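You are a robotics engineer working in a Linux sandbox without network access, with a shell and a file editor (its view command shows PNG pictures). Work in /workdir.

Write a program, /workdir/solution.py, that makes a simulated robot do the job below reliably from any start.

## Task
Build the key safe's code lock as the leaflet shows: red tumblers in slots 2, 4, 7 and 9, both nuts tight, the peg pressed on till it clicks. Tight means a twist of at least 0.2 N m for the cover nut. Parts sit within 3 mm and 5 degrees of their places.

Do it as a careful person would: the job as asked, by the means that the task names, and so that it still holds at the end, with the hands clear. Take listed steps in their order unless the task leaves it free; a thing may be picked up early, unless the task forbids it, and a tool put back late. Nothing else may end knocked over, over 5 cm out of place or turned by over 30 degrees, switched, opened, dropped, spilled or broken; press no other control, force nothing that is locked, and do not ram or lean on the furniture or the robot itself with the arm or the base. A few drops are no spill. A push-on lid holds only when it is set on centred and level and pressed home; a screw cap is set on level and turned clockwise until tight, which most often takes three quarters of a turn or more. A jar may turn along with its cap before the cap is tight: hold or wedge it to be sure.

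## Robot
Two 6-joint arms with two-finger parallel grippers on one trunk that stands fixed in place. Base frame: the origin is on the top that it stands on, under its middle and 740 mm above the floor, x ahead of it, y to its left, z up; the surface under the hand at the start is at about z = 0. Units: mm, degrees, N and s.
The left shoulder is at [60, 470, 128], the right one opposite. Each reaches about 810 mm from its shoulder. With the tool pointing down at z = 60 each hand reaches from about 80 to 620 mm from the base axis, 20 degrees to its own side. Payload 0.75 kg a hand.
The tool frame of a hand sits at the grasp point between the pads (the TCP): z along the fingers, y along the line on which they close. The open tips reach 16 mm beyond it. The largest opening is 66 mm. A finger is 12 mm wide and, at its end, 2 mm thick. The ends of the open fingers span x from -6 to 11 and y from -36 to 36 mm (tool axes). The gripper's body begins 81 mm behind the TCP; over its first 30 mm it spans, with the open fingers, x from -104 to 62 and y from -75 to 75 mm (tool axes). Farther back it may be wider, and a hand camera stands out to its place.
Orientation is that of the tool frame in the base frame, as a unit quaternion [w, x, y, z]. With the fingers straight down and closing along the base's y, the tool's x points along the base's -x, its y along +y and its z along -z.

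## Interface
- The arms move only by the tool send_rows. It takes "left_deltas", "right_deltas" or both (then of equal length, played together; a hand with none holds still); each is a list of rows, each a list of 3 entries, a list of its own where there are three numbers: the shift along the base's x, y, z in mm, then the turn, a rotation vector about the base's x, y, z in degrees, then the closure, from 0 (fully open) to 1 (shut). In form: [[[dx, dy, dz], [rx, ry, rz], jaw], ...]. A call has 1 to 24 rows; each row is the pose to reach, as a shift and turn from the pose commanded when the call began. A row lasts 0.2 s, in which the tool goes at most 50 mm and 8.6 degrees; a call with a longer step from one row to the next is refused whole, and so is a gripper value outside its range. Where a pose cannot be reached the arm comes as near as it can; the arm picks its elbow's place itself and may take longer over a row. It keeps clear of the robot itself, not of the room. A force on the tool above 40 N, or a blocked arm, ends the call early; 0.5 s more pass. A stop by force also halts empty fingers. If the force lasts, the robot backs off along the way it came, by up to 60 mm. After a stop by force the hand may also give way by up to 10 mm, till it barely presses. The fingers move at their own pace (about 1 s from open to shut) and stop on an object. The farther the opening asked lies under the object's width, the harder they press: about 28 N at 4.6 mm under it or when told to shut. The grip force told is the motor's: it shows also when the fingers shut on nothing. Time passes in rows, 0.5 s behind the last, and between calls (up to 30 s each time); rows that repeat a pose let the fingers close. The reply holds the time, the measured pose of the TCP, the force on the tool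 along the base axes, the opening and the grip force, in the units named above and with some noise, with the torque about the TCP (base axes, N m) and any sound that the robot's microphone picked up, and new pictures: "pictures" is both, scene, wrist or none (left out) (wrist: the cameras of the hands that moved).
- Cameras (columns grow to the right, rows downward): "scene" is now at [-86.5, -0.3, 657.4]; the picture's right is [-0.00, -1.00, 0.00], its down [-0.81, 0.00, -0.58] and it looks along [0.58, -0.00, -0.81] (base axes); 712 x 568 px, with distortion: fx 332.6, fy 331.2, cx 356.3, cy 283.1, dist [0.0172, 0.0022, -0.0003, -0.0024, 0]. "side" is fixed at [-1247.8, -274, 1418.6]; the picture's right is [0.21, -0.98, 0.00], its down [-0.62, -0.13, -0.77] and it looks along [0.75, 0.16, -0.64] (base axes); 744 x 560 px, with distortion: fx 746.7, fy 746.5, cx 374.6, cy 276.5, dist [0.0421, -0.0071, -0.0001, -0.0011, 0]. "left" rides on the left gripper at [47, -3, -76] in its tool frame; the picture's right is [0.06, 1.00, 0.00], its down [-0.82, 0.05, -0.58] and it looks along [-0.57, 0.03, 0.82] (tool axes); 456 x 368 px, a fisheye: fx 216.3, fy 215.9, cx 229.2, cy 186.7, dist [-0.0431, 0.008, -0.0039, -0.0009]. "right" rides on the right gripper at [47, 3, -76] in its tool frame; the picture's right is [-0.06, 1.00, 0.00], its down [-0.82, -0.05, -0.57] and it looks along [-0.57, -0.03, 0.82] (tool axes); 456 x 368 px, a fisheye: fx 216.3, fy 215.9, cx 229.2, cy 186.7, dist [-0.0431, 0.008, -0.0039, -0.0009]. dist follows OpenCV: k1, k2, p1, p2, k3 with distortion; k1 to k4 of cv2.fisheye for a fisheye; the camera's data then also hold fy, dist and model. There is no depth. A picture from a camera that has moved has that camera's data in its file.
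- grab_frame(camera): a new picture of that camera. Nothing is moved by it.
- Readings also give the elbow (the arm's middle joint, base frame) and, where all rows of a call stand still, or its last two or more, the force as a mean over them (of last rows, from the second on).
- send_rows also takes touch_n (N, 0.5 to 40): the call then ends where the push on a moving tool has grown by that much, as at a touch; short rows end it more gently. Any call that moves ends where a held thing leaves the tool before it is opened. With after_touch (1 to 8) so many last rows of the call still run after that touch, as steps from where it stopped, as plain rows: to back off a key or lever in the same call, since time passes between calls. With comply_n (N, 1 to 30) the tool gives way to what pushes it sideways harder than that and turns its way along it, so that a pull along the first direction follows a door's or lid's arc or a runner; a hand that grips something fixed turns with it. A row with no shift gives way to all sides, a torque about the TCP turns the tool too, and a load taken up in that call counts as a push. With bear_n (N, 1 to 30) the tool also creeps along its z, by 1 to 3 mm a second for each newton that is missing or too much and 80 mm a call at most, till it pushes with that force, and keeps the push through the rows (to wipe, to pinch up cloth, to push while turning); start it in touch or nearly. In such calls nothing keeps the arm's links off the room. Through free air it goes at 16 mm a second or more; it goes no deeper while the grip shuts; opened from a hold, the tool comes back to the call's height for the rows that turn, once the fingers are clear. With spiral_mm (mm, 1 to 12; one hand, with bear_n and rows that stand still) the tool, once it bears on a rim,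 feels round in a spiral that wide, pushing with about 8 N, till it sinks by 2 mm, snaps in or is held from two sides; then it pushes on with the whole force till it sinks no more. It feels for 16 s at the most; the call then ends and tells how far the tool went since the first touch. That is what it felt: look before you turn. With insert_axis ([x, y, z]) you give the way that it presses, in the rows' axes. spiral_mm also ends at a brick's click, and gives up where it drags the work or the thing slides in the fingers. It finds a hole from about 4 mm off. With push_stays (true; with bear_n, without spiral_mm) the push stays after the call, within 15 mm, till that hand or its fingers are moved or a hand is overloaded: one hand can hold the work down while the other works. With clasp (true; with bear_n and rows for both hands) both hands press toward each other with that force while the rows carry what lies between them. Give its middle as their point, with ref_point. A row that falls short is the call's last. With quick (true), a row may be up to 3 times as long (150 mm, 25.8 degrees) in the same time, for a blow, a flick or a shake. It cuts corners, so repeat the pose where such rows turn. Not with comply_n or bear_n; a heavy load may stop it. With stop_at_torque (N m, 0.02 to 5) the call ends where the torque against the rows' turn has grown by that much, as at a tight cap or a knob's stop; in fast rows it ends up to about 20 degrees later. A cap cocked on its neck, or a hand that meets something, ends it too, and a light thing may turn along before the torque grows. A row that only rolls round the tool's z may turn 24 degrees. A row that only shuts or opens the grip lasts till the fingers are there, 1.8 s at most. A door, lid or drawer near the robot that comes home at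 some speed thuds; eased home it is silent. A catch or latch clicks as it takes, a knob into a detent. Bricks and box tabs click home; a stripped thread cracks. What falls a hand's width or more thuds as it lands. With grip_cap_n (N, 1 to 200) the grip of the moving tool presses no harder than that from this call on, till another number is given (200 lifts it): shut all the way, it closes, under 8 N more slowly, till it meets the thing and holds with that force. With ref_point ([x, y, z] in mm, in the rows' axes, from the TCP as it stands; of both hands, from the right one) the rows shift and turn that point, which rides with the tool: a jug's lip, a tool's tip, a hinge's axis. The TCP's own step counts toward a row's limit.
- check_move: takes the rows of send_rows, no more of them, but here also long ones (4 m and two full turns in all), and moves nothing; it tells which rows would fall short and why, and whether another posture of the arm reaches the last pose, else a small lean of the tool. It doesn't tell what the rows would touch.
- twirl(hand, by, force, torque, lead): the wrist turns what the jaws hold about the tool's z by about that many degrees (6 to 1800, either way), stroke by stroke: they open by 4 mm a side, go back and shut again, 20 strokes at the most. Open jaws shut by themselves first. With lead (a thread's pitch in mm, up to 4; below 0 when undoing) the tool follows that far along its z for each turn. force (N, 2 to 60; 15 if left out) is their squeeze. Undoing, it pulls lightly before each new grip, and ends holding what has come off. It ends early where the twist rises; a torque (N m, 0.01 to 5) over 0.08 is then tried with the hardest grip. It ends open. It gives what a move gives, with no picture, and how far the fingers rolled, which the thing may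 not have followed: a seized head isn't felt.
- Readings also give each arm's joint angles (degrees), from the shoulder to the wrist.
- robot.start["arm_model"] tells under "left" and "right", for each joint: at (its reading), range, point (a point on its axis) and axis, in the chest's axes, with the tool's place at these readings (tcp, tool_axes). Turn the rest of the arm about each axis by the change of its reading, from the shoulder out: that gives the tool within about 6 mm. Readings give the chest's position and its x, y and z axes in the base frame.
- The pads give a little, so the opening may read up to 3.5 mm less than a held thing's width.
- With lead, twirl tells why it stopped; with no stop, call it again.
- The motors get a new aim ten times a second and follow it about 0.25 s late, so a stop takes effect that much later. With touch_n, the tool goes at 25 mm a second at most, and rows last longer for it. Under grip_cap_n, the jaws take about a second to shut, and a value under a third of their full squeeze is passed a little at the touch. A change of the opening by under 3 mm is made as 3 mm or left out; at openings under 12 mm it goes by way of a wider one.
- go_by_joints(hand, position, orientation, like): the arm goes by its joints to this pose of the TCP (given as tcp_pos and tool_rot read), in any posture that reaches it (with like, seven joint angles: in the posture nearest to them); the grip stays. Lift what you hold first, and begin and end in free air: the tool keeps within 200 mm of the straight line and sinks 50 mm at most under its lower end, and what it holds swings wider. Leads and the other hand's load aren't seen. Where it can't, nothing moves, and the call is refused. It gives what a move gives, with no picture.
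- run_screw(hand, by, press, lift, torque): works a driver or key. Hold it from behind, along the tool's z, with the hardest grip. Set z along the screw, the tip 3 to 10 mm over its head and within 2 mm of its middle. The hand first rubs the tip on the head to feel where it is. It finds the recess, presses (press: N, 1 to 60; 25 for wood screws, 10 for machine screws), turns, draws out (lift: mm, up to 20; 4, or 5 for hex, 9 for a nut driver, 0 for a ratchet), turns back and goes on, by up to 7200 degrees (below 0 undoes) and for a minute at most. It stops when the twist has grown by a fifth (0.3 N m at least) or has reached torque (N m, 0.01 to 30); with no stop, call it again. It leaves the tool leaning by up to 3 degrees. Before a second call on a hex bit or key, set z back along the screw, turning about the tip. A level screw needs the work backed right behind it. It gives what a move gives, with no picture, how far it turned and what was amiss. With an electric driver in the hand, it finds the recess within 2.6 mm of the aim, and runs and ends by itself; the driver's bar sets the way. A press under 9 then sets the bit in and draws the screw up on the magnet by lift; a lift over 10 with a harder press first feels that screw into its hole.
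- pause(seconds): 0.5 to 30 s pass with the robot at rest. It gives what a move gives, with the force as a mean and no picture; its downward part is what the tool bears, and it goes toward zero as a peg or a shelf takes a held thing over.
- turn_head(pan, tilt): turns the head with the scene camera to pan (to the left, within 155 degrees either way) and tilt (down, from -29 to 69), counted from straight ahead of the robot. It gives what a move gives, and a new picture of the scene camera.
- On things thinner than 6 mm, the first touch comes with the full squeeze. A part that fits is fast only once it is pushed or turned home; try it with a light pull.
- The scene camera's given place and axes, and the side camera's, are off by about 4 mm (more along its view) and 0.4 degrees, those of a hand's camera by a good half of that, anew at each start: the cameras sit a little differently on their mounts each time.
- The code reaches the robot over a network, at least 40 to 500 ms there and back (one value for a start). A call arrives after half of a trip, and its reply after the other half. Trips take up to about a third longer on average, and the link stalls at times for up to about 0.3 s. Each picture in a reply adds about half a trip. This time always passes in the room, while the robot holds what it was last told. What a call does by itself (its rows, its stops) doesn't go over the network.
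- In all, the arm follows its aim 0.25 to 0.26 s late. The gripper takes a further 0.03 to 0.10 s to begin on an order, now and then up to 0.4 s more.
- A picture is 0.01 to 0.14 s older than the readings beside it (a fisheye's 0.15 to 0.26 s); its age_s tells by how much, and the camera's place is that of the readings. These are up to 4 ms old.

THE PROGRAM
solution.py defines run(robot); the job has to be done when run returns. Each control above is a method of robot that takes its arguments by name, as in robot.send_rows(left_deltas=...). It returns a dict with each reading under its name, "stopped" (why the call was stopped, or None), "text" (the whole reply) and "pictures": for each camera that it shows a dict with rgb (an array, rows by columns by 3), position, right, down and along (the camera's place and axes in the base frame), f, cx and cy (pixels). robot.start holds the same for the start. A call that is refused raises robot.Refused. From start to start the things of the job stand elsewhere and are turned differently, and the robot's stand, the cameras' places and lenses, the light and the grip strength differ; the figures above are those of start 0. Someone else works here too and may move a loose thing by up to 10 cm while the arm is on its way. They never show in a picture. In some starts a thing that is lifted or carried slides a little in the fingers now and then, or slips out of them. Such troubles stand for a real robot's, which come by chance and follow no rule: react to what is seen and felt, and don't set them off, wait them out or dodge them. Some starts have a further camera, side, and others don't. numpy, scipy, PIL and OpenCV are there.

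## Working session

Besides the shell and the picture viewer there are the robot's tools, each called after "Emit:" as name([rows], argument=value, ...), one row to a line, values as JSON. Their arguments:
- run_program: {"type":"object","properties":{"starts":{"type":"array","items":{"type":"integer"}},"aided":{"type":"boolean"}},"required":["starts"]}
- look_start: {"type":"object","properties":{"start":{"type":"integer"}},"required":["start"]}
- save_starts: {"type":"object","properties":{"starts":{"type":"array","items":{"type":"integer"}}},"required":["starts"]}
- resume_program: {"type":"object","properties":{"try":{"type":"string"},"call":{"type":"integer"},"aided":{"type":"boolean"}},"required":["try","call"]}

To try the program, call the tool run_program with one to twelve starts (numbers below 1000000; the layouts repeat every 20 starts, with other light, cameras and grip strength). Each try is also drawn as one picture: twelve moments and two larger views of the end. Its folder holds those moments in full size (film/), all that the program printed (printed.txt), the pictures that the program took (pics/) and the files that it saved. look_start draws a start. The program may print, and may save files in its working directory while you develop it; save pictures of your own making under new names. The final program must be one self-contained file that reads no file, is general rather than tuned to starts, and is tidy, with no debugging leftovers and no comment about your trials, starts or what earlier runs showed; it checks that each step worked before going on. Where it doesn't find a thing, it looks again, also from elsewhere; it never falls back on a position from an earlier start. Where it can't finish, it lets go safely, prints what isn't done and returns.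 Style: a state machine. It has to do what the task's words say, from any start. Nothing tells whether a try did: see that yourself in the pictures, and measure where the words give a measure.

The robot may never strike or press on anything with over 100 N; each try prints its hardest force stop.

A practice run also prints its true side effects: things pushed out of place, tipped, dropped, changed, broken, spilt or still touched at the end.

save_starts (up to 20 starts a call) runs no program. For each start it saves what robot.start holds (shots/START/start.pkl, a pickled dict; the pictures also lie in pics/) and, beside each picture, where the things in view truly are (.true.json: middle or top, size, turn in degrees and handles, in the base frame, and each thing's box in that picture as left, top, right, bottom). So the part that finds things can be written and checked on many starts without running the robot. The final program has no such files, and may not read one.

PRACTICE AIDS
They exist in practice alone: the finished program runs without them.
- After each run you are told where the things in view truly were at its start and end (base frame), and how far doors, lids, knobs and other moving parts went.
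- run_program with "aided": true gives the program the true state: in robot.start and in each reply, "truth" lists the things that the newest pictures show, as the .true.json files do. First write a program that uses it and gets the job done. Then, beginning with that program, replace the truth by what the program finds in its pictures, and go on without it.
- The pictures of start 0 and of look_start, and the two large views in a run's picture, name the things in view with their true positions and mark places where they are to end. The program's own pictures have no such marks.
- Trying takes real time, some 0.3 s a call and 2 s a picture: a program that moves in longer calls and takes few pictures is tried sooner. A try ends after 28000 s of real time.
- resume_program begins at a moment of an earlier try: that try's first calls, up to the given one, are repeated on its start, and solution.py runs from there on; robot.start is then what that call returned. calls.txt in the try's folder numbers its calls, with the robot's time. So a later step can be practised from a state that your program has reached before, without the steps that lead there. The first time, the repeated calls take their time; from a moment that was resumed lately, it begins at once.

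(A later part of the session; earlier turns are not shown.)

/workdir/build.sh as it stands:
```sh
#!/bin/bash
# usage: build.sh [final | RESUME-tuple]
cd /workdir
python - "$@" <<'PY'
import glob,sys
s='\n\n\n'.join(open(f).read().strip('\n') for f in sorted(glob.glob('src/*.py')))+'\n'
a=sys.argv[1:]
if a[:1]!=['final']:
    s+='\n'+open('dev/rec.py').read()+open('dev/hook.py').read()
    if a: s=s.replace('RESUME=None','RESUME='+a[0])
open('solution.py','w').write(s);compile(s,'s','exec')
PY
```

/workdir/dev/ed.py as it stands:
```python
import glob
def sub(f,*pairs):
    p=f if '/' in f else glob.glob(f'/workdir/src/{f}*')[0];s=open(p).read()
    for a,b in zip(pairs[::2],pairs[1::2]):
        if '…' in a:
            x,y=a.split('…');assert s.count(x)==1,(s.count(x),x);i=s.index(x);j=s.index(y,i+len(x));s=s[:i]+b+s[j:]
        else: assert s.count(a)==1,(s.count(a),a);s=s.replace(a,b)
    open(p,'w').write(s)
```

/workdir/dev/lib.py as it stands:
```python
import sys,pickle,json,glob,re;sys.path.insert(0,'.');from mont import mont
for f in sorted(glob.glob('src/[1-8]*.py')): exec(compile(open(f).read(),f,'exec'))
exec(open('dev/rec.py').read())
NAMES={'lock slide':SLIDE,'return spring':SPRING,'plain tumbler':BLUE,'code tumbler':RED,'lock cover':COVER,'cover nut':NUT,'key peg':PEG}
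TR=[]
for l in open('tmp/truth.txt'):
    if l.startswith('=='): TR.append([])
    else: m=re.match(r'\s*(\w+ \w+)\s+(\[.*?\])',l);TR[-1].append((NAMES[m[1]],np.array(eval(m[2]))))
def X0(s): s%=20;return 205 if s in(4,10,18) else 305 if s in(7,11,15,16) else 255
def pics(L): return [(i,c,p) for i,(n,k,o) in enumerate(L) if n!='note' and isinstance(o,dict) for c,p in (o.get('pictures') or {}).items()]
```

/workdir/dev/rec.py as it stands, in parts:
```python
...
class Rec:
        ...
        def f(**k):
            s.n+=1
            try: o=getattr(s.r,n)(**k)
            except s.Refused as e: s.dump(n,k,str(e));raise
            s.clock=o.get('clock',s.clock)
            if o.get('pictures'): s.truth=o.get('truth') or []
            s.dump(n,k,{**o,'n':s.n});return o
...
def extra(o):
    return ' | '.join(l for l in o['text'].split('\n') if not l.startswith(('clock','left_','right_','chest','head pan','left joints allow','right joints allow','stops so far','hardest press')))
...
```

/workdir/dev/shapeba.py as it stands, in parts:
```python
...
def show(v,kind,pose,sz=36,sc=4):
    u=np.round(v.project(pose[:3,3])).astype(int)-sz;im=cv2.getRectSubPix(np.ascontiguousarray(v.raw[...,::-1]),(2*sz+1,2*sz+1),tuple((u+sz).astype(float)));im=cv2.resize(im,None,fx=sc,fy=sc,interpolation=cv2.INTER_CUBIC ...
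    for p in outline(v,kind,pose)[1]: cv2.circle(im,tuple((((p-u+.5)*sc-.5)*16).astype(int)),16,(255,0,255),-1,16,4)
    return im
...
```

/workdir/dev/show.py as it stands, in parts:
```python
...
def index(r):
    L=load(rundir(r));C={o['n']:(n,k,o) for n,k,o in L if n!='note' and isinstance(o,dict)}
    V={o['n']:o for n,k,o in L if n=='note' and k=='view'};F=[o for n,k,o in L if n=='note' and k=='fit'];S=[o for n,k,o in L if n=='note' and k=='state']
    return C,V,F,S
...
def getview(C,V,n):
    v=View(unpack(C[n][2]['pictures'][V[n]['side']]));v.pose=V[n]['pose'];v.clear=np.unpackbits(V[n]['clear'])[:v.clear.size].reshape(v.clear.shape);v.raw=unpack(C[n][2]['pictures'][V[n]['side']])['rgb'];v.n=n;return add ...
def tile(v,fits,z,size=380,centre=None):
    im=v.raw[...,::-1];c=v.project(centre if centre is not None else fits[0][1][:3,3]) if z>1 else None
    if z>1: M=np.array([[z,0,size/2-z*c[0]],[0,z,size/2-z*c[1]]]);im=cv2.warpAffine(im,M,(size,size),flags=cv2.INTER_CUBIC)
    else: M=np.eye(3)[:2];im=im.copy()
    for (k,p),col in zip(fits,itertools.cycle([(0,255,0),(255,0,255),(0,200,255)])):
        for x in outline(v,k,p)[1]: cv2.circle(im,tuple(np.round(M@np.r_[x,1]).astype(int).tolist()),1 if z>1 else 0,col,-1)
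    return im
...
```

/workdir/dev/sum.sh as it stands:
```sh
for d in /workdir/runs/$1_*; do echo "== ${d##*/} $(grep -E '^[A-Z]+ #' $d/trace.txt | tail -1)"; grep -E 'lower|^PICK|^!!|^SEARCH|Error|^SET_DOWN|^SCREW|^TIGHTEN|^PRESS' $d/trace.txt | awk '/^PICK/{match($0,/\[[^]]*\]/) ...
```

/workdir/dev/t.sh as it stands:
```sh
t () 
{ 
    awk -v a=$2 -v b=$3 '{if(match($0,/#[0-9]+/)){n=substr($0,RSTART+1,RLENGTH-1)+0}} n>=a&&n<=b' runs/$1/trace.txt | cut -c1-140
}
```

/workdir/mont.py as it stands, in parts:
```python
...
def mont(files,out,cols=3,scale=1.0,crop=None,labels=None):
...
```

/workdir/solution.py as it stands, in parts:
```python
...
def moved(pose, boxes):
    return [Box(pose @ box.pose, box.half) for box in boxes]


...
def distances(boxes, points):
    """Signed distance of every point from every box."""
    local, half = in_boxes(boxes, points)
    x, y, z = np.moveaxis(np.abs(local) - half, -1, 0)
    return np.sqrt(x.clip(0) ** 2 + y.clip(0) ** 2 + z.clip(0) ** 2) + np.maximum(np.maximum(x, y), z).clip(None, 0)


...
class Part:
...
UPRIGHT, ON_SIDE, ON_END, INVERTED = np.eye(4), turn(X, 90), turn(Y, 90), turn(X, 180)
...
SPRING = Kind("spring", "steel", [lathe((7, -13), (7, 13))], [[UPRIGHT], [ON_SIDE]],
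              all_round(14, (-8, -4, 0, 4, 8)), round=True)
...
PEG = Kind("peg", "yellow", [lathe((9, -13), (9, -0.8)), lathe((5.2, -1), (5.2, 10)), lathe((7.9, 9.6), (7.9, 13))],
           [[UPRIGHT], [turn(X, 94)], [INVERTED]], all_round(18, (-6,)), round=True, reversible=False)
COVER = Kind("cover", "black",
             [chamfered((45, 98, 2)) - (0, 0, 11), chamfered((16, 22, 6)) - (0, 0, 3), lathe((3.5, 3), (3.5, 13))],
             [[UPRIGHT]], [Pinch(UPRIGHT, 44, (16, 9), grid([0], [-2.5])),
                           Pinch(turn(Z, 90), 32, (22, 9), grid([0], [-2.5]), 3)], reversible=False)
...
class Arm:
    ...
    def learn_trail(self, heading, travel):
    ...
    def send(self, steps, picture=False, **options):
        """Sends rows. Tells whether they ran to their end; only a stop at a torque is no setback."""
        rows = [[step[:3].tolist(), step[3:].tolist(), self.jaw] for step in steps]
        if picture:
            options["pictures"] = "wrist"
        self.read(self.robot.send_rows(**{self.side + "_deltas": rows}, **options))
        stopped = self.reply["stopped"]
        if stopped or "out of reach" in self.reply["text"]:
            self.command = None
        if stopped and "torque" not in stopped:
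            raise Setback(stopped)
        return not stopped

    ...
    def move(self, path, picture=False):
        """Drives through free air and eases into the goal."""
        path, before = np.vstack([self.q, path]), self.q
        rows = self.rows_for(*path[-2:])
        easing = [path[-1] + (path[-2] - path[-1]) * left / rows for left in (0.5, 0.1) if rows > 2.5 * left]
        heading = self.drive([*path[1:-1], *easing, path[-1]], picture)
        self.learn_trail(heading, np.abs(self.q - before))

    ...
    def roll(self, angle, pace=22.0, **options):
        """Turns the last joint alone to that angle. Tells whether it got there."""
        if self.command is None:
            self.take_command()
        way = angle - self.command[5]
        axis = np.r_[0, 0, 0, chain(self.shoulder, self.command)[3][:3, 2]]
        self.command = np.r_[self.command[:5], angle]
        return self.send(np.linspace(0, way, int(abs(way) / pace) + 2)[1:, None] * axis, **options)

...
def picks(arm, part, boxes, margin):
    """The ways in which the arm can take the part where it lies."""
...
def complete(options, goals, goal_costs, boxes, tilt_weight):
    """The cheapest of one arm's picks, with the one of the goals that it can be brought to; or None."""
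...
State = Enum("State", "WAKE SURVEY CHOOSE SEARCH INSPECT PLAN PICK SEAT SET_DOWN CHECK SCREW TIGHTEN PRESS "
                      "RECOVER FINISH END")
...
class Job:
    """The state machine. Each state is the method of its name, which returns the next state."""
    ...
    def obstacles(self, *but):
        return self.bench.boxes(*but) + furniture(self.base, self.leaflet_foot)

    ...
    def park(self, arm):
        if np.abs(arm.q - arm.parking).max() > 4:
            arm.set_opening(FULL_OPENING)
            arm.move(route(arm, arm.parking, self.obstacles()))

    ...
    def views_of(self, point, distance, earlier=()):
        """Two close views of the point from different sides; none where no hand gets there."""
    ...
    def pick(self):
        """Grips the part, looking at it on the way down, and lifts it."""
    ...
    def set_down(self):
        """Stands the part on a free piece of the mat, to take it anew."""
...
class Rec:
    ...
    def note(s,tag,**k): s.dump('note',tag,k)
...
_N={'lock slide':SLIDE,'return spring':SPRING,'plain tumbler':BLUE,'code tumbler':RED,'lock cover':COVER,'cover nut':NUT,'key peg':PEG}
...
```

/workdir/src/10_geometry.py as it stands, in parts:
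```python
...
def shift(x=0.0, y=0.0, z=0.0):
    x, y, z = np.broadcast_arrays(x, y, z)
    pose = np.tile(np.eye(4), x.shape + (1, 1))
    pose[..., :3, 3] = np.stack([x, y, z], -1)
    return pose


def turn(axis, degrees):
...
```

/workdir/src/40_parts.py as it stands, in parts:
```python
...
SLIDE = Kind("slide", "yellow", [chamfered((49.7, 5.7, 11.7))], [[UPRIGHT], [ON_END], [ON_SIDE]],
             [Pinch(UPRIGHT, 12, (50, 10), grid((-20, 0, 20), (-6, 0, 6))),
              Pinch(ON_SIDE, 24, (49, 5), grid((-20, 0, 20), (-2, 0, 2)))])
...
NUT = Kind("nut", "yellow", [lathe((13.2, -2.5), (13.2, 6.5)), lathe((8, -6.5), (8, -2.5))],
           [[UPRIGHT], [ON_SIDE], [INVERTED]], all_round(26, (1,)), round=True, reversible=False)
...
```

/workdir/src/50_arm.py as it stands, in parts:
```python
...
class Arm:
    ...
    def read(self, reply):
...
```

```bash
cd /workdir; bash dev/sum.sh 024; . dev/t.sh; t 024_start2 290 361 | grep -v '^  File\|^    \|PLAN\|CHOOSE'; python - <<'EOF'
exec(open('/workdir/dev/show.py').read())
for r,n in(('024/2',361),('024/3',139)):
    C,V,F,S=index(r)
    for i in range(n-3,n+1): print(i,C[i][0],C[i][2].get('left_joint angles'),extra(C[i][2])[:300])
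EOF
```

```text
== 024_start0 RECOVER #397 t854 [left nut] 
 slider#7:+-+-++ springl#40:-+ t2l#61:++ t4l#80:++ t7l#103:++ t9l#122:++ t1l#144:++ t3l#166:------++ t5l#204:++ t6l#226:-++ t8l#248:++ t0l#272:v- t0l#284:v+ t0r#299:++ coverr#318:++ left nutl#342:++ SCREW#356 {screw: the rows must be a list of 1 to 24 entries}= {eError: unsupported operand type(s) for -: 'NoneType' and 'float'}

== 024_start2 RECOVER #358 t661 [left nut] 
 slider#7:++ springl#26:+ t2l#47:++ t4l#67:-++ t7l#91:------++ t9l#129:++ t1l#149:++ t3r#169:++ t5l#191:-++ t6l#214:++ t8l#233:-++ t0l#255:-++ coverr#278:-++ left nutl#303:++ SCREW#317 {screw: the rows must be a list of 1 to 24 entries}= {eError: unsupported operand type(s) for -: 'NoneType' and 'float'}

== 024_start3 INSPECT #136 t342 [spring] spring [-100.7 313.8 9.7]
 slider#7:-++ springl#66: {pick: the grip missed the spring} springl#78:v- springl#91:v- springl#108:v- {plan: no room to take the spring}= {eError: unsupported operand type(s) for -: 'NoneType' and 'float'}

== 024_start5 RECOVER #388 t852 [left nut] 
 slider#7: {pick: the slide is not where it was} slider#15: {pick: the slide is not where it was} slider#24:-++ springl#47:+ t2l#68:---++ t4l#97:++ t7l#117:++ t9l#140:++ t1l#162:-++ t3r#185:++ t5l#206:++ t6l#228:++ t8l#248:++ t0l#272:---++ coverr#301:-++ left nutr#327:--++ SCREW#347 {screw: the rows must be a list of 1 to 24 entries}= {eError: unsupported operand type(s) for -: 'NoneType' and 'float'}

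  load #294 h[-0.6 0 -0.7 -0.3 -2 0.1] s0.65/0.67 o43.4 seat[-0.9 0.8 1.1] err[-0.9 -0.4 0.1] tt0
CHECK #296 t532 [cover] 
  check #299 d[-0.4 1 -2.3 0.3 -0.3 0] s0.71 err[-0.4 -0.2 -2.3] tt0
SURVEY #299 t543 [left nut] 
INSPECT #301 t546 [left nut] nut [79.1 38.3 25.2]
  found #303 nut [81.1 38.8 18.7] t0 s0.67 err[0.1 -0.2 -0.3] tt0
PICK #303 t553 [left nut] left w26 o40 c0.1 tilt 0/0 seat pad[0 0 1]
  follow_part #304 d[0.3 -0.1 -0.1 0.1 0 -0.5] s0.87 err[0.4 -0.3 -0.3] tt0
  follow_part #305 d[-0.6 0.2 0.1 0 -0.1 -0.8] s0.85 err[-0.1 0 -0.2] tt0
  load #307 h[-0.4 -0.1 -0.8 0 0 0] s0.97/0.92 o24.4 seat[80.7 -42.5 -23.3] err[-0.3 -0.7 -0.3] tt0
SEAT #307 t563 [left nut] 
  load #308 h[-0.2 0 -0.6 0 0.6 0.1] s0.84/0.83 o24.4 seat[-0.5 0.1 28.4] err[0.5 -0.1 -0.6] tt0
  load #309 h[-0.2 -0.2 -0.6 0 1.1 0.1] s0.74/0.75 o24.4 seat[-1.2 -0.5 18.4] err[-0.1 0.3 0.4] tt1
  load #310 h[-0.2 -0.1 -0.5 0.1 1 -0.1] s0.73/0.74 o24.4 seat[-1.5 -0.2 10.9] err[-0.4 0.5 -0.1] tt1
  lower + [-0.9 0.2 4.7] F[-0.4, -1.9, 2.5]
  lower + [-0.8 0.2 0.8] F[0.6, -2.0, 2.7]
  load #313 h[-0.3 0 -0.6 0 1.3 0.2] s0.76/0.74 o24.4 seat[-0.5 0.6 0.8] err[-0.4 0.2 0.8] tt0
CHECK #315 t572 [left nut] 
  check #317 d[-0.4 0.3 -0.8 1 -0.2 0.1] s0.67 err[-0.3 -0.1 -0.8] tt0
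SCREW #317 t577 [left nut] 
  follow_nut #319 d[-0.3 0.1 1.1 -0.2 -0.5 -0.1] s0.58 err[-0.4 -0.3 0.4] tt0
  push 2 tip[-0.8 79.3 67] F[1.3, -0.3, 3.2] 
  roll 150.0 True q149.0 M0.1 o24.1
  follow_nut #325 d[-0.3 0 -0.5 0.1 -0.3 0.1] s0.68 err[-0.4 -0.4 0.5] tt0
  push 2 tip[-0.9 78.8 65.9] F[0.0, -0.1, 4.2] 
  roll 150.0 True q148.9 M0.13 o24.1
  follow_nut #331 d[-0.2 0 -1.1 -0.1 -0.2 0] s0.65 err[-0.3 -0.5 0.5] tt0
  push 2 tip[-0.8 78.1 65.6] F[-3.1, 5.0, 3.2] 
  roll 150.0 True q149.0 M0.11 o24.1
  follow_nut #337 d[-0.4 0.1 -0.5 0 -0.5 0] s0.67 err[-0.5 -0.4 1] tt0
  push 2 tip[-0.8 79.5 63.6] F[1.9, -4.3, 4.7] 
  roll 150.0 True q149.5 M0.11 o24.1
  follow_nut #343 d[-0.3 0.1 -1 -0.1 -0.4 0.1] s0.65 err[-0.3 -0.4 0] tt0
  push 2 tip[-0.9 76.4 65.8] F[0.0, 0.6, 1.3] 
  roll 150.0 True q149.2 M0.1 o24.1
  follow_nut #349 d[-0.4 0 -0.7 0 -0.8 0.1] s0.74 err[-0.5 -0.4 0.3] tt0
  push 2 tip[-0.8 78.7 62.7] F[0.1, 0.1, 3.8] 
  roll 150.0 True q149.2 M0.16 o24.1
  follow_nut #355 d[-0.3 0.1 -0.7 0 -0.8 0.1] s0.61 err[-0.3 -0.3 0.6] tt0
  push 2 tip[-0.7 79.8 62.3] F[0.0, 0.7, 3.1] 
!! screw: the rows must be a list of 1 to 24 entries
RECOVER #358 t661 [left nut] 
Traceback (most recent call last):
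TypeError: unsupported operand type(s) for -: 'NoneType' and 'float'
Traceback (most recent call last):
  File "<stdin>", line 4, in <module>
KeyError: 358
```

```bash
cd /workdir && . dev/t.sh; t 024_start3 24 139 | grep -E '^INSPECT|found.*spring|follow|^PICK|!!' | head -50; t 024_start5 5 26 | grep -v 'PLAN\|CHOOSE';  t 024_start0 12 32
```

```text
INSPECT #27 t46 [spring] spring [135.5 -196.3 25]
  found #29 spring [86.6 -230 19.3] t90 s0.35 err[-1.4 2 0.3] tt90
  found #31 spring [76.7 -235 11.5] t39 s0.65 err[-11.3 -3 -7.5] tt90
INSPECT #33 t64 [spring] spring [76.7 -235 11.5]
  found #35 spring [87.5 -232.2 18.9] t90 s0.27 err[-0.5 -0.2 -0.1] tt90
  found #37 spring [88.3 -232.8 18.8] t90 s0.34 err[0.3 -0.8 -0.2] tt90
INSPECT #39 t81 [spring] spring [77.8 -347.3 7]
INSPECT #43 t90 [spring] spring [60.6 340.1 19]
INSPECT #47 t98 [spring] spring [-113.9 219.9 7]
  found #49 spring [-106.9 263.6 19] t90 s0.36 err[-194.9 495.6 0] tt90
  found #49 spring [-104.2 175.6 31.6] t40 s0.26 err[-192.2 407.6 12.6] tt90
  found #51 spring [-97.2 241 18.8] t90 s0.38 err[-185.2 473 -0.2] tt90
  found #51 spring [-102.6 227.2 19] t90 s0.29 err[-190.6 459.2 0] tt90
  found #51 spring [-102.7 201 19] t90 s0.35 err[-190.7 433 0] tt90
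  found #51 spring [-100.1 265.3 19] t90 s0.42 err[-188.1 497.3 0] tt90
  found #51 spring [-98.4 185 28.6] t35 s0.35 err[-186.4 417 9.6] tt90
INSPECT #54 t123 [spring] spring [-102.1 272.5 19]
  found #56 spring [-99.3 241.9 13] t52 s0.46 err[-187.3 473.9 -6] tt90
  found #56 spring [-87.2 296.1 50.1] t30 s0.26 err[-175.2 528.1 31.1] tt90
  found #56 spring [-102.5 268.6 8] t64 s0.46 err[-190.5 500.6 -11] tt90
  found #58 spring [-107.1 318 51.7] t26 s0.31 err[-195.1 550 32.7] tt90
  found #58 spring [-105.7 269.9 19] t90 s0.39 err[-193.7 501.9 0] tt90
  found #58 spring [-125.2 228.5 13.4] t50 s0.31 err[-213.2 460.5 -5.6] tt90
  found #58 spring [-107.3 284.7 50.1] t3 s0.29 err[-195.3 516.7 31.1] tt90
INSPECT #60 t146 [spring] spring [-112.2 -62.3 13]
INSPECT #64 t158 [spring] spring [-116.3 324.7 19]
  found #66 spring [-103.6 267.5 11.7] t79 s0.53 err[-191.6 499.5 -7.3] tt90
  found #66 spring [-100.2 314.4 11.9] t18 s0.53 err[-188.2 546.4 -7.1] tt90
PICK #66 t165 [spring] left w14 o28 c1.1 tilt 18/0 seat pad[0 0 8]
  follow_part #67 d[1.2 1.8 0 0 0 -0.2] s0.33 err[-187 548.2 -7.1] tt90
  follow_part #68 d[1.5 1.2 0 -0.1 0 0.3] s0.42 err[-185.5 549.4 -7.1] tt90
  follow_part #70 d[0.1 0.1 0 -0.1 -0.1 -0.6] s0.38 err[-185.4 549.6 -7.1] tt90
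!! pick: the grip missed the spring
INSPECT #76 t185 [spring] spring [-103.6 267.5 11.7]
  found #78 spring [-105.1 268.3 10.1] t78 s0.66 err[-193.1 500.3 -8.9] tt90
  found #78 spring [-102 266.5 11.6] t72 s0.55 err[-190 498.5 -7.4] tt90
  found #78 spring [-88.2 238.8 47.1] t22 s0.32 err[-176.2 470.8 28.1] tt90
  found #78 spring [-100 247.7 11.6] t85 s0.44 err[-188 479.7 -7.4] tt90
  found #78 spring [-88.3 289.5 51.6] t24 s0.27 err[-176.3 521.5 32.6] tt90
PICK #78 t193 [spring] left w8 o22 c1.1 tilt 0/0 stage pad[0 0 7]
  follow_part #79 d[-0.1 -0.2 0 0 0 -0.6] s0.98 err[-0.1 -0.1 -0.1] tt0
  follow_part #80 d[0 0.2 0 0 0.1 0.5] s0.92 err[-0.1 0.1 -0.1] tt0
INSPECT #87 t212 [spring] red tumbler [125.2 59.2 28.8]
INSPECT #89 t216 [spring] spring [-88.2 238.8 47.1]
  found #91 spring [-97.1 243.2 13.4] t79 s0.56 err[-185.1 475.2 -5.6] tt90
  found #91 spring [-106.7 300.5 10.6] t40 s0.47 err[-194.7 532.5 -8.4] tt90
  found #91 spring [-106.5 263.5 12.8] t81 s0.67 err[-194.5 495.5 -6.2] tt90
  found #91 spring [-105.6 268.4 12.3] t83 s0.62 err[-193.6 500.4 -6.7] tt90
  found #91 spring [-98.8 171.4 12.3] t71 s0.55 err[-186.8 403.4 -6.7] tt90
PICK #91 t221 [spring] left w14 o28 c3.7 tilt 40/50 stage pad[0 3.5 0]
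INSPECT #5 t8 [slide] slide [127.6 -124.8 23.7]
  reg #6 1.9 [-0.4 1.6 0.5 -0.1 0.2 0.2]
  reg #7 1.6 [0.4 -0.7 1 -0.2 0 0.2]
  found #7 slide [126.3 -124.3 19.9] t90 s0.76 err[-0.7 -0.3 -4.1] tt0
  found #7 nut [154.1 -204.2 18.6] t0 s0.95 err[0.1 -0.2 -0.4] tt0
PICK #7 t16 [slide] right w24 o38 c2.0 tilt 40/50 stage pad[0 2 0]
  follow_part #9 d[-2.1 0.1 0.1 0 -0.2 0.2] s0.02 err[-2.8 -0.2 -4.1] tt0
!! pick: the slide is not where it was
RECOVER #9 t26 [slide] 
SURVEY #12 t34 [slide] 
INSPECT #13 t34 [slide] slide [127.6 -124.8 23.7]
  found #15 slide [126.4 -124.3 19.9] t90 s0.78 err[-0.6 -0.3 -4.1] tt0
  found #15 nut [154.1 -204.3 18.5] t0 s0.92 err[0.1 -0.3 -0.5] tt0
PICK #15 t42 [slide] right w24 o38 c2.0 tilt 40/50 stage pad[0 2 0]
  follow_part #17 d[-0.8 -4.4 0 0 0 -0.2] s0.36 err[-1.4 -4.7 -4.1] tt0
  reg #18 NONE
  follow_part #18 d[0.4 3.6 0.1 0 0 -2.1] s0.07 err[-1.1 -1.1 -4.1] tt0
!! pick: the slide is not where it was
RECOVER #18 t54 [slide] 
SURVEY #21 t63 [slide] 
INSPECT #22 t63 [slide] slide [127.5 -124.8 23.7]
  found #24 slide [127.2 -124 23.9] t0 s0.75 err[0.2 0 -0.1] tt0
  found #24 nut [156.6 -204.2 18.2] t59 s0.49 err[2.6 -0.2 -0.8] tt0
PICK #24 t70 [slide] right w12 o26 c0.3 tilt 0/0 seat pad[0 0 6]
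  follow_part #25 d[0.1 0.1 -0.2 0 0.7 0] s0.65 err[0.3 0.1 -0.3] tt0
  reg #26 NONE
  follow_part #26 d[-0.1 -0.4 -0.3 -0.1 0.5 0] s0.66 err[0.1 -0.3 -0.5] tt0
  reg #12 1.5 [-1.1 1.2 0.1 0.1 0 -0.1]
  load #12 h[-0.3 0 -1.1 0 -2.3 0] s0.56/0.56 o11.5 seat[-1 1.1 34.6] err[0 -1 -0.4] tt0
  load #13 h[-0.2 -0.2 -1.1 -0.2 -2.7 0] s0.56/0.53 o11.5 seat[0 -1.8 20.3] err[0 -1 0.3] tt1
  load #14 h[-0.4 -0.2 -1.1 -0.1 -1.6 0] s0.56/0.57 o11.5 seat[-0.2 -0.7 16] err[-0.4 -0.8 -1] tt1
  lower + [0.6 -0.2 9.3] F[1.9, 2.2, 6.1]
  lower - [0.6 -1.4 5.6] F[-2.5, -9.7, 6.6]
  load #20 h[-1.4 0 -0.9 0 -6.3 -0.1] s0.57/0.66 o11.5 seat[0.3 0 5.1] err[0.2 -0.2 -1.9] tt8
  load #21 h[-1.1 0 -1.2 0 -7.1 0.1] s0.44/0.49 o11.5 seat[-0.1 0 16.2] err[-0.2 -1.1 -1.8] tt4
  lower + [-0.1 0.7 9.4] F[1.3, 1.8, 3.7]
  lower - [-0.1 0.7 8.3] F[1.3, 0.9, 5.8]
  load #26 h[-1.8 -0.1 -1.1 -0.1 -6.5 -0.1] s0.47/0.55 o11.5 seat[-0.4 1.4 8.6] err[-0.6 -0.7 -1.4] tt5
  load #27 h[-2 -0.2 -1.2 -0.1 -8.1 -0.1] s0.57/0.64 o11.5 seat[-0.2 -0.6 11.6] err[-0.4 0.1 -2.4] tt6
  lower + [0.4 -0.8 6.7] F[-1.3, -3.6, 0.4]
  lower + [-0.4 -0.5 3.9] F[-0.8, -2.5, 1.1]
  load #31 h[-2 -0.1 -1.2 0 -6.5 -0.1] s0.46/0.53 o11.5 seat[-0.5 -0.6 4] err[-0.6 0.2 -1] tt5
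```

```bash
cd /workdir && python - <<'EOF'
exec(open('/workdir/dev/show.py').read())
ims=[];lab=[]
C,V,F,S=index('024/3')
for n,c in((28,(88,-232,19)),(29,(88,-232,19)),(31,(88,-232,19)),(36,(88,-232,19)),(78,(-105,268,12))):
    v=getview(C,V,n);ims.append(tile(v,[],3,260,np.array(c)));raw=v.raw
    v.raw=np.dstack([(v.votes['steel']*127+127).astype(np.uint8)]*3);ims.append(tile(v,[],3,260,np.array(c)))
ims=ims[::2]+ims[1::2]
C,V,F,S=index('024/5')
for n in(6,7):
    v=getview(C,V,n);ims.append(tile(v,[(SLIDE,shift(127,-124,24)@turn(Z,-4))],1.5,260))
for n in(23,24):
    v=getview(C,V,n);ims.append(tile(v,[(NUT,shift(154,-204,18.5))],3,260))
C,V,F,S=index('024/0')
v=getview(C,V,14);ims.append(tile(v,[(SLIDE,[f for f in F if 14 in f['views']][0]['pose'])],1.2,260))
mont(ims,'tmp/a.png',5)
EOF
```

```text
(no output)
```

View /workdir/tmp/a.png

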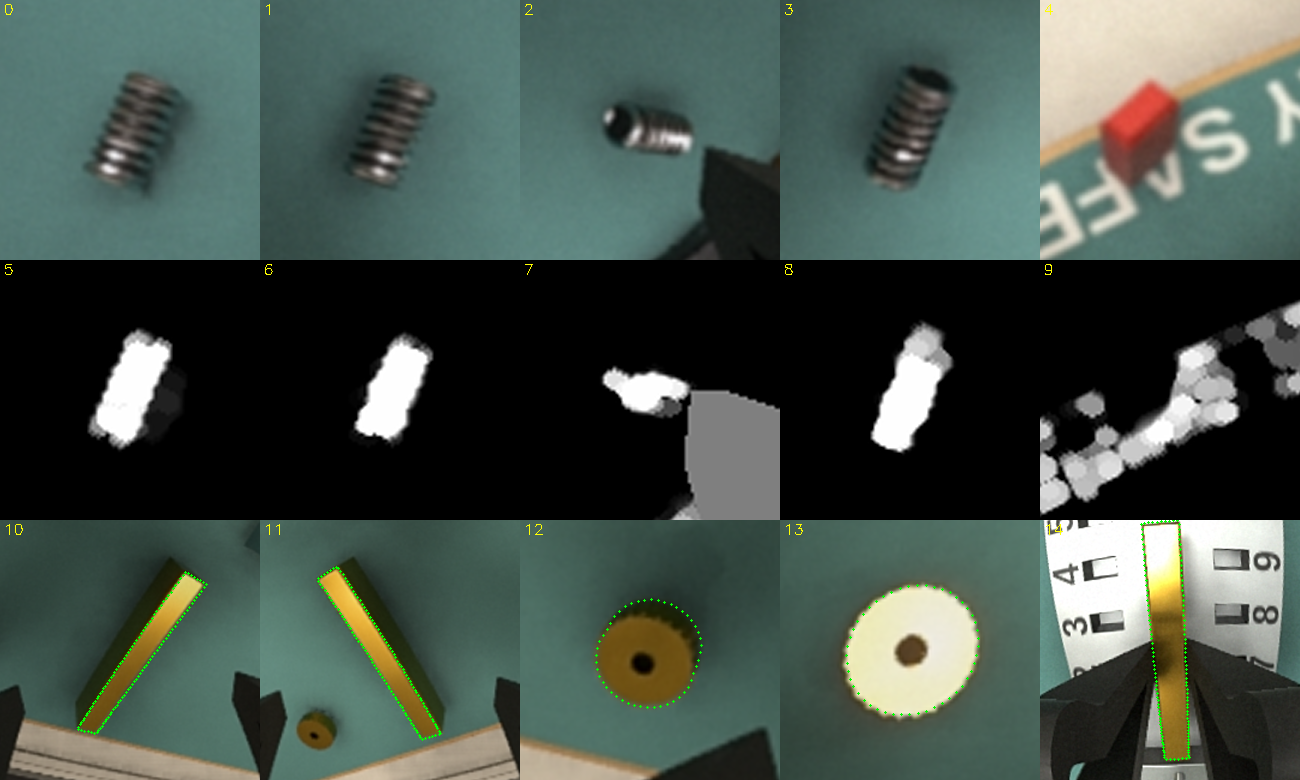

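```bash
cd /workdir && python - <<'EOF'
exec(open('/workdir/dev/ed.py').read())
sub('50','''        self.read(self.robot.send_rows(**{self.side + "_deltas": rows}, **options))
        stopped = self.reply["stopped"]
        if stopped or "out of reach" in self.reply["text"]:
            self.command = None
''','''        command, self.command = self.command, None
        self.read(self.robot.send_rows(**{self.side + "_deltas": rows}, **options))
        stopped = self.reply["stopped"]
        if not stopped and "out of reach" not in self.reply["text"]:
            self.command = command
''','''        self.learn_trail(heading, np.abs(self.q - before))''','''        if self.command is not None:
            self.learn_trail(heading, np.abs(self.q - before))''',
'''        return self.send(np.linspace(0, way, int(abs(way) / pace) + 2)[1:, None] * axis, **options)''',
'''        calls = int(abs(way) / pace / 23) + 1
        steps = np.linspace(0, way / calls, int(abs(way) / calls / pace) + 2)[1:, None] * axis
        return all(self.send(steps, **options) for _ in range(calls))''')
EOF
python - <<'EOF'
exec(open('/workdir/dev/show.py').read())
C,V,F,S=index('024/3')
for i in range(137,140): print(i,C[i][0],C[i][2].get('left_joint angles'),extra(C[i][2])[:400])
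EOF
cat > dev/exp_views.py <<'EOF'
# data collection: views of spring (also laid down at various places), brass parts and lying tumblers
def _collect(s):
    import os;R=s.robot;n=int(os.getcwd().split('start')[1]);rng=np.random.default_rng(n);n%=20
    x0=np.array([205 if n in(4,10,18) else 305 if n in(7,11,15,16) else 255,0,0]);tr=R.start['truth']
    def shots(c,k):
        vs=[]
        for i in range(k):
            R.note('pair',n=R.n,point=c);vs+=s.views_of(c,65,vs)
    for t in tr:
        if _N[t['name']] in(SPRING,PEG,NUT,SLIDE) or t['tilt'] and t['centre'][2]<10: shots(t['centre']-x0,2 if _N[t['name']] in(SPRING,PEG) else 1)
    t=[t for t in tr if t['name']=='return spring'][0]
    if t['tilt']==0:
        shots(t['centre']-x0,1);t=[t for t in R.truth if t['name']=='return spring'][0]
        if t['tilt']==0:
            s.bench.parts=[p for p in s.bench.parts if p.kind is not SPRING];s.part=p=Part(SPRING,shift(*(t['centre']-x0)),1,True);s.bench.parts.append(p)
            spots=[(-140,150,7),(100,380,7),(-98,290,19),(-140,-120,7),(120,-380,7),(28,37,44),(-30,-170,31),(45,250,28.3)];spots=spots[n%8:]+spots[:n%8]
            for sp in spots:
                if distances([b for q in s.bench.parts if q is not p and q.kind is not COVER for b in moved(q.pose,q.kind.boxes)],np.array(sp,float)).min()<22: continue
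                goals=np.array([shift(*sp)@turn(Z,y)@ON_SIDE@m for y in rng.uniform(0,360,6) for m in SPRING.symmetries])
                pl=[complete(picks(a,p,s.obstacles(p),2.5),goals,np.zeros(len(goals)),s.obstacles(p)[1:],.7) for a in s.arms];pl=[x for x in pl if x]
                if pl:
                    s.transfer=min(pl,key=lambda x:x.cost);s.follow_part=lambda v:0;s.pick();s.set_down();shots(np.array(sp,float),3);break
    for a in s.arms: s.park(a)
    R.grab_frame(camera='scene')
    return State.END
Job.choose=_collect
EOF
./build.sh; cat dev/exp_views.py >> solution.py
```

```text
137 send_rows [74.1, 13.8, 0.0, 119.2, -7.6, 91.0, 20.9] 
138 send_rows [28.0, 8.7, 0.0, 126.7, 22.8, 85.9, -8.9] 
139 send_rows [98.8, -11.0, 0.0, 146.3, -22.1, 78.7, 20.7] left hand out of reach, approached as far as the arm can: row 17 (row 17: the arm would meet the robot's body; short by 3.0 mm and 5.0 degrees)
```

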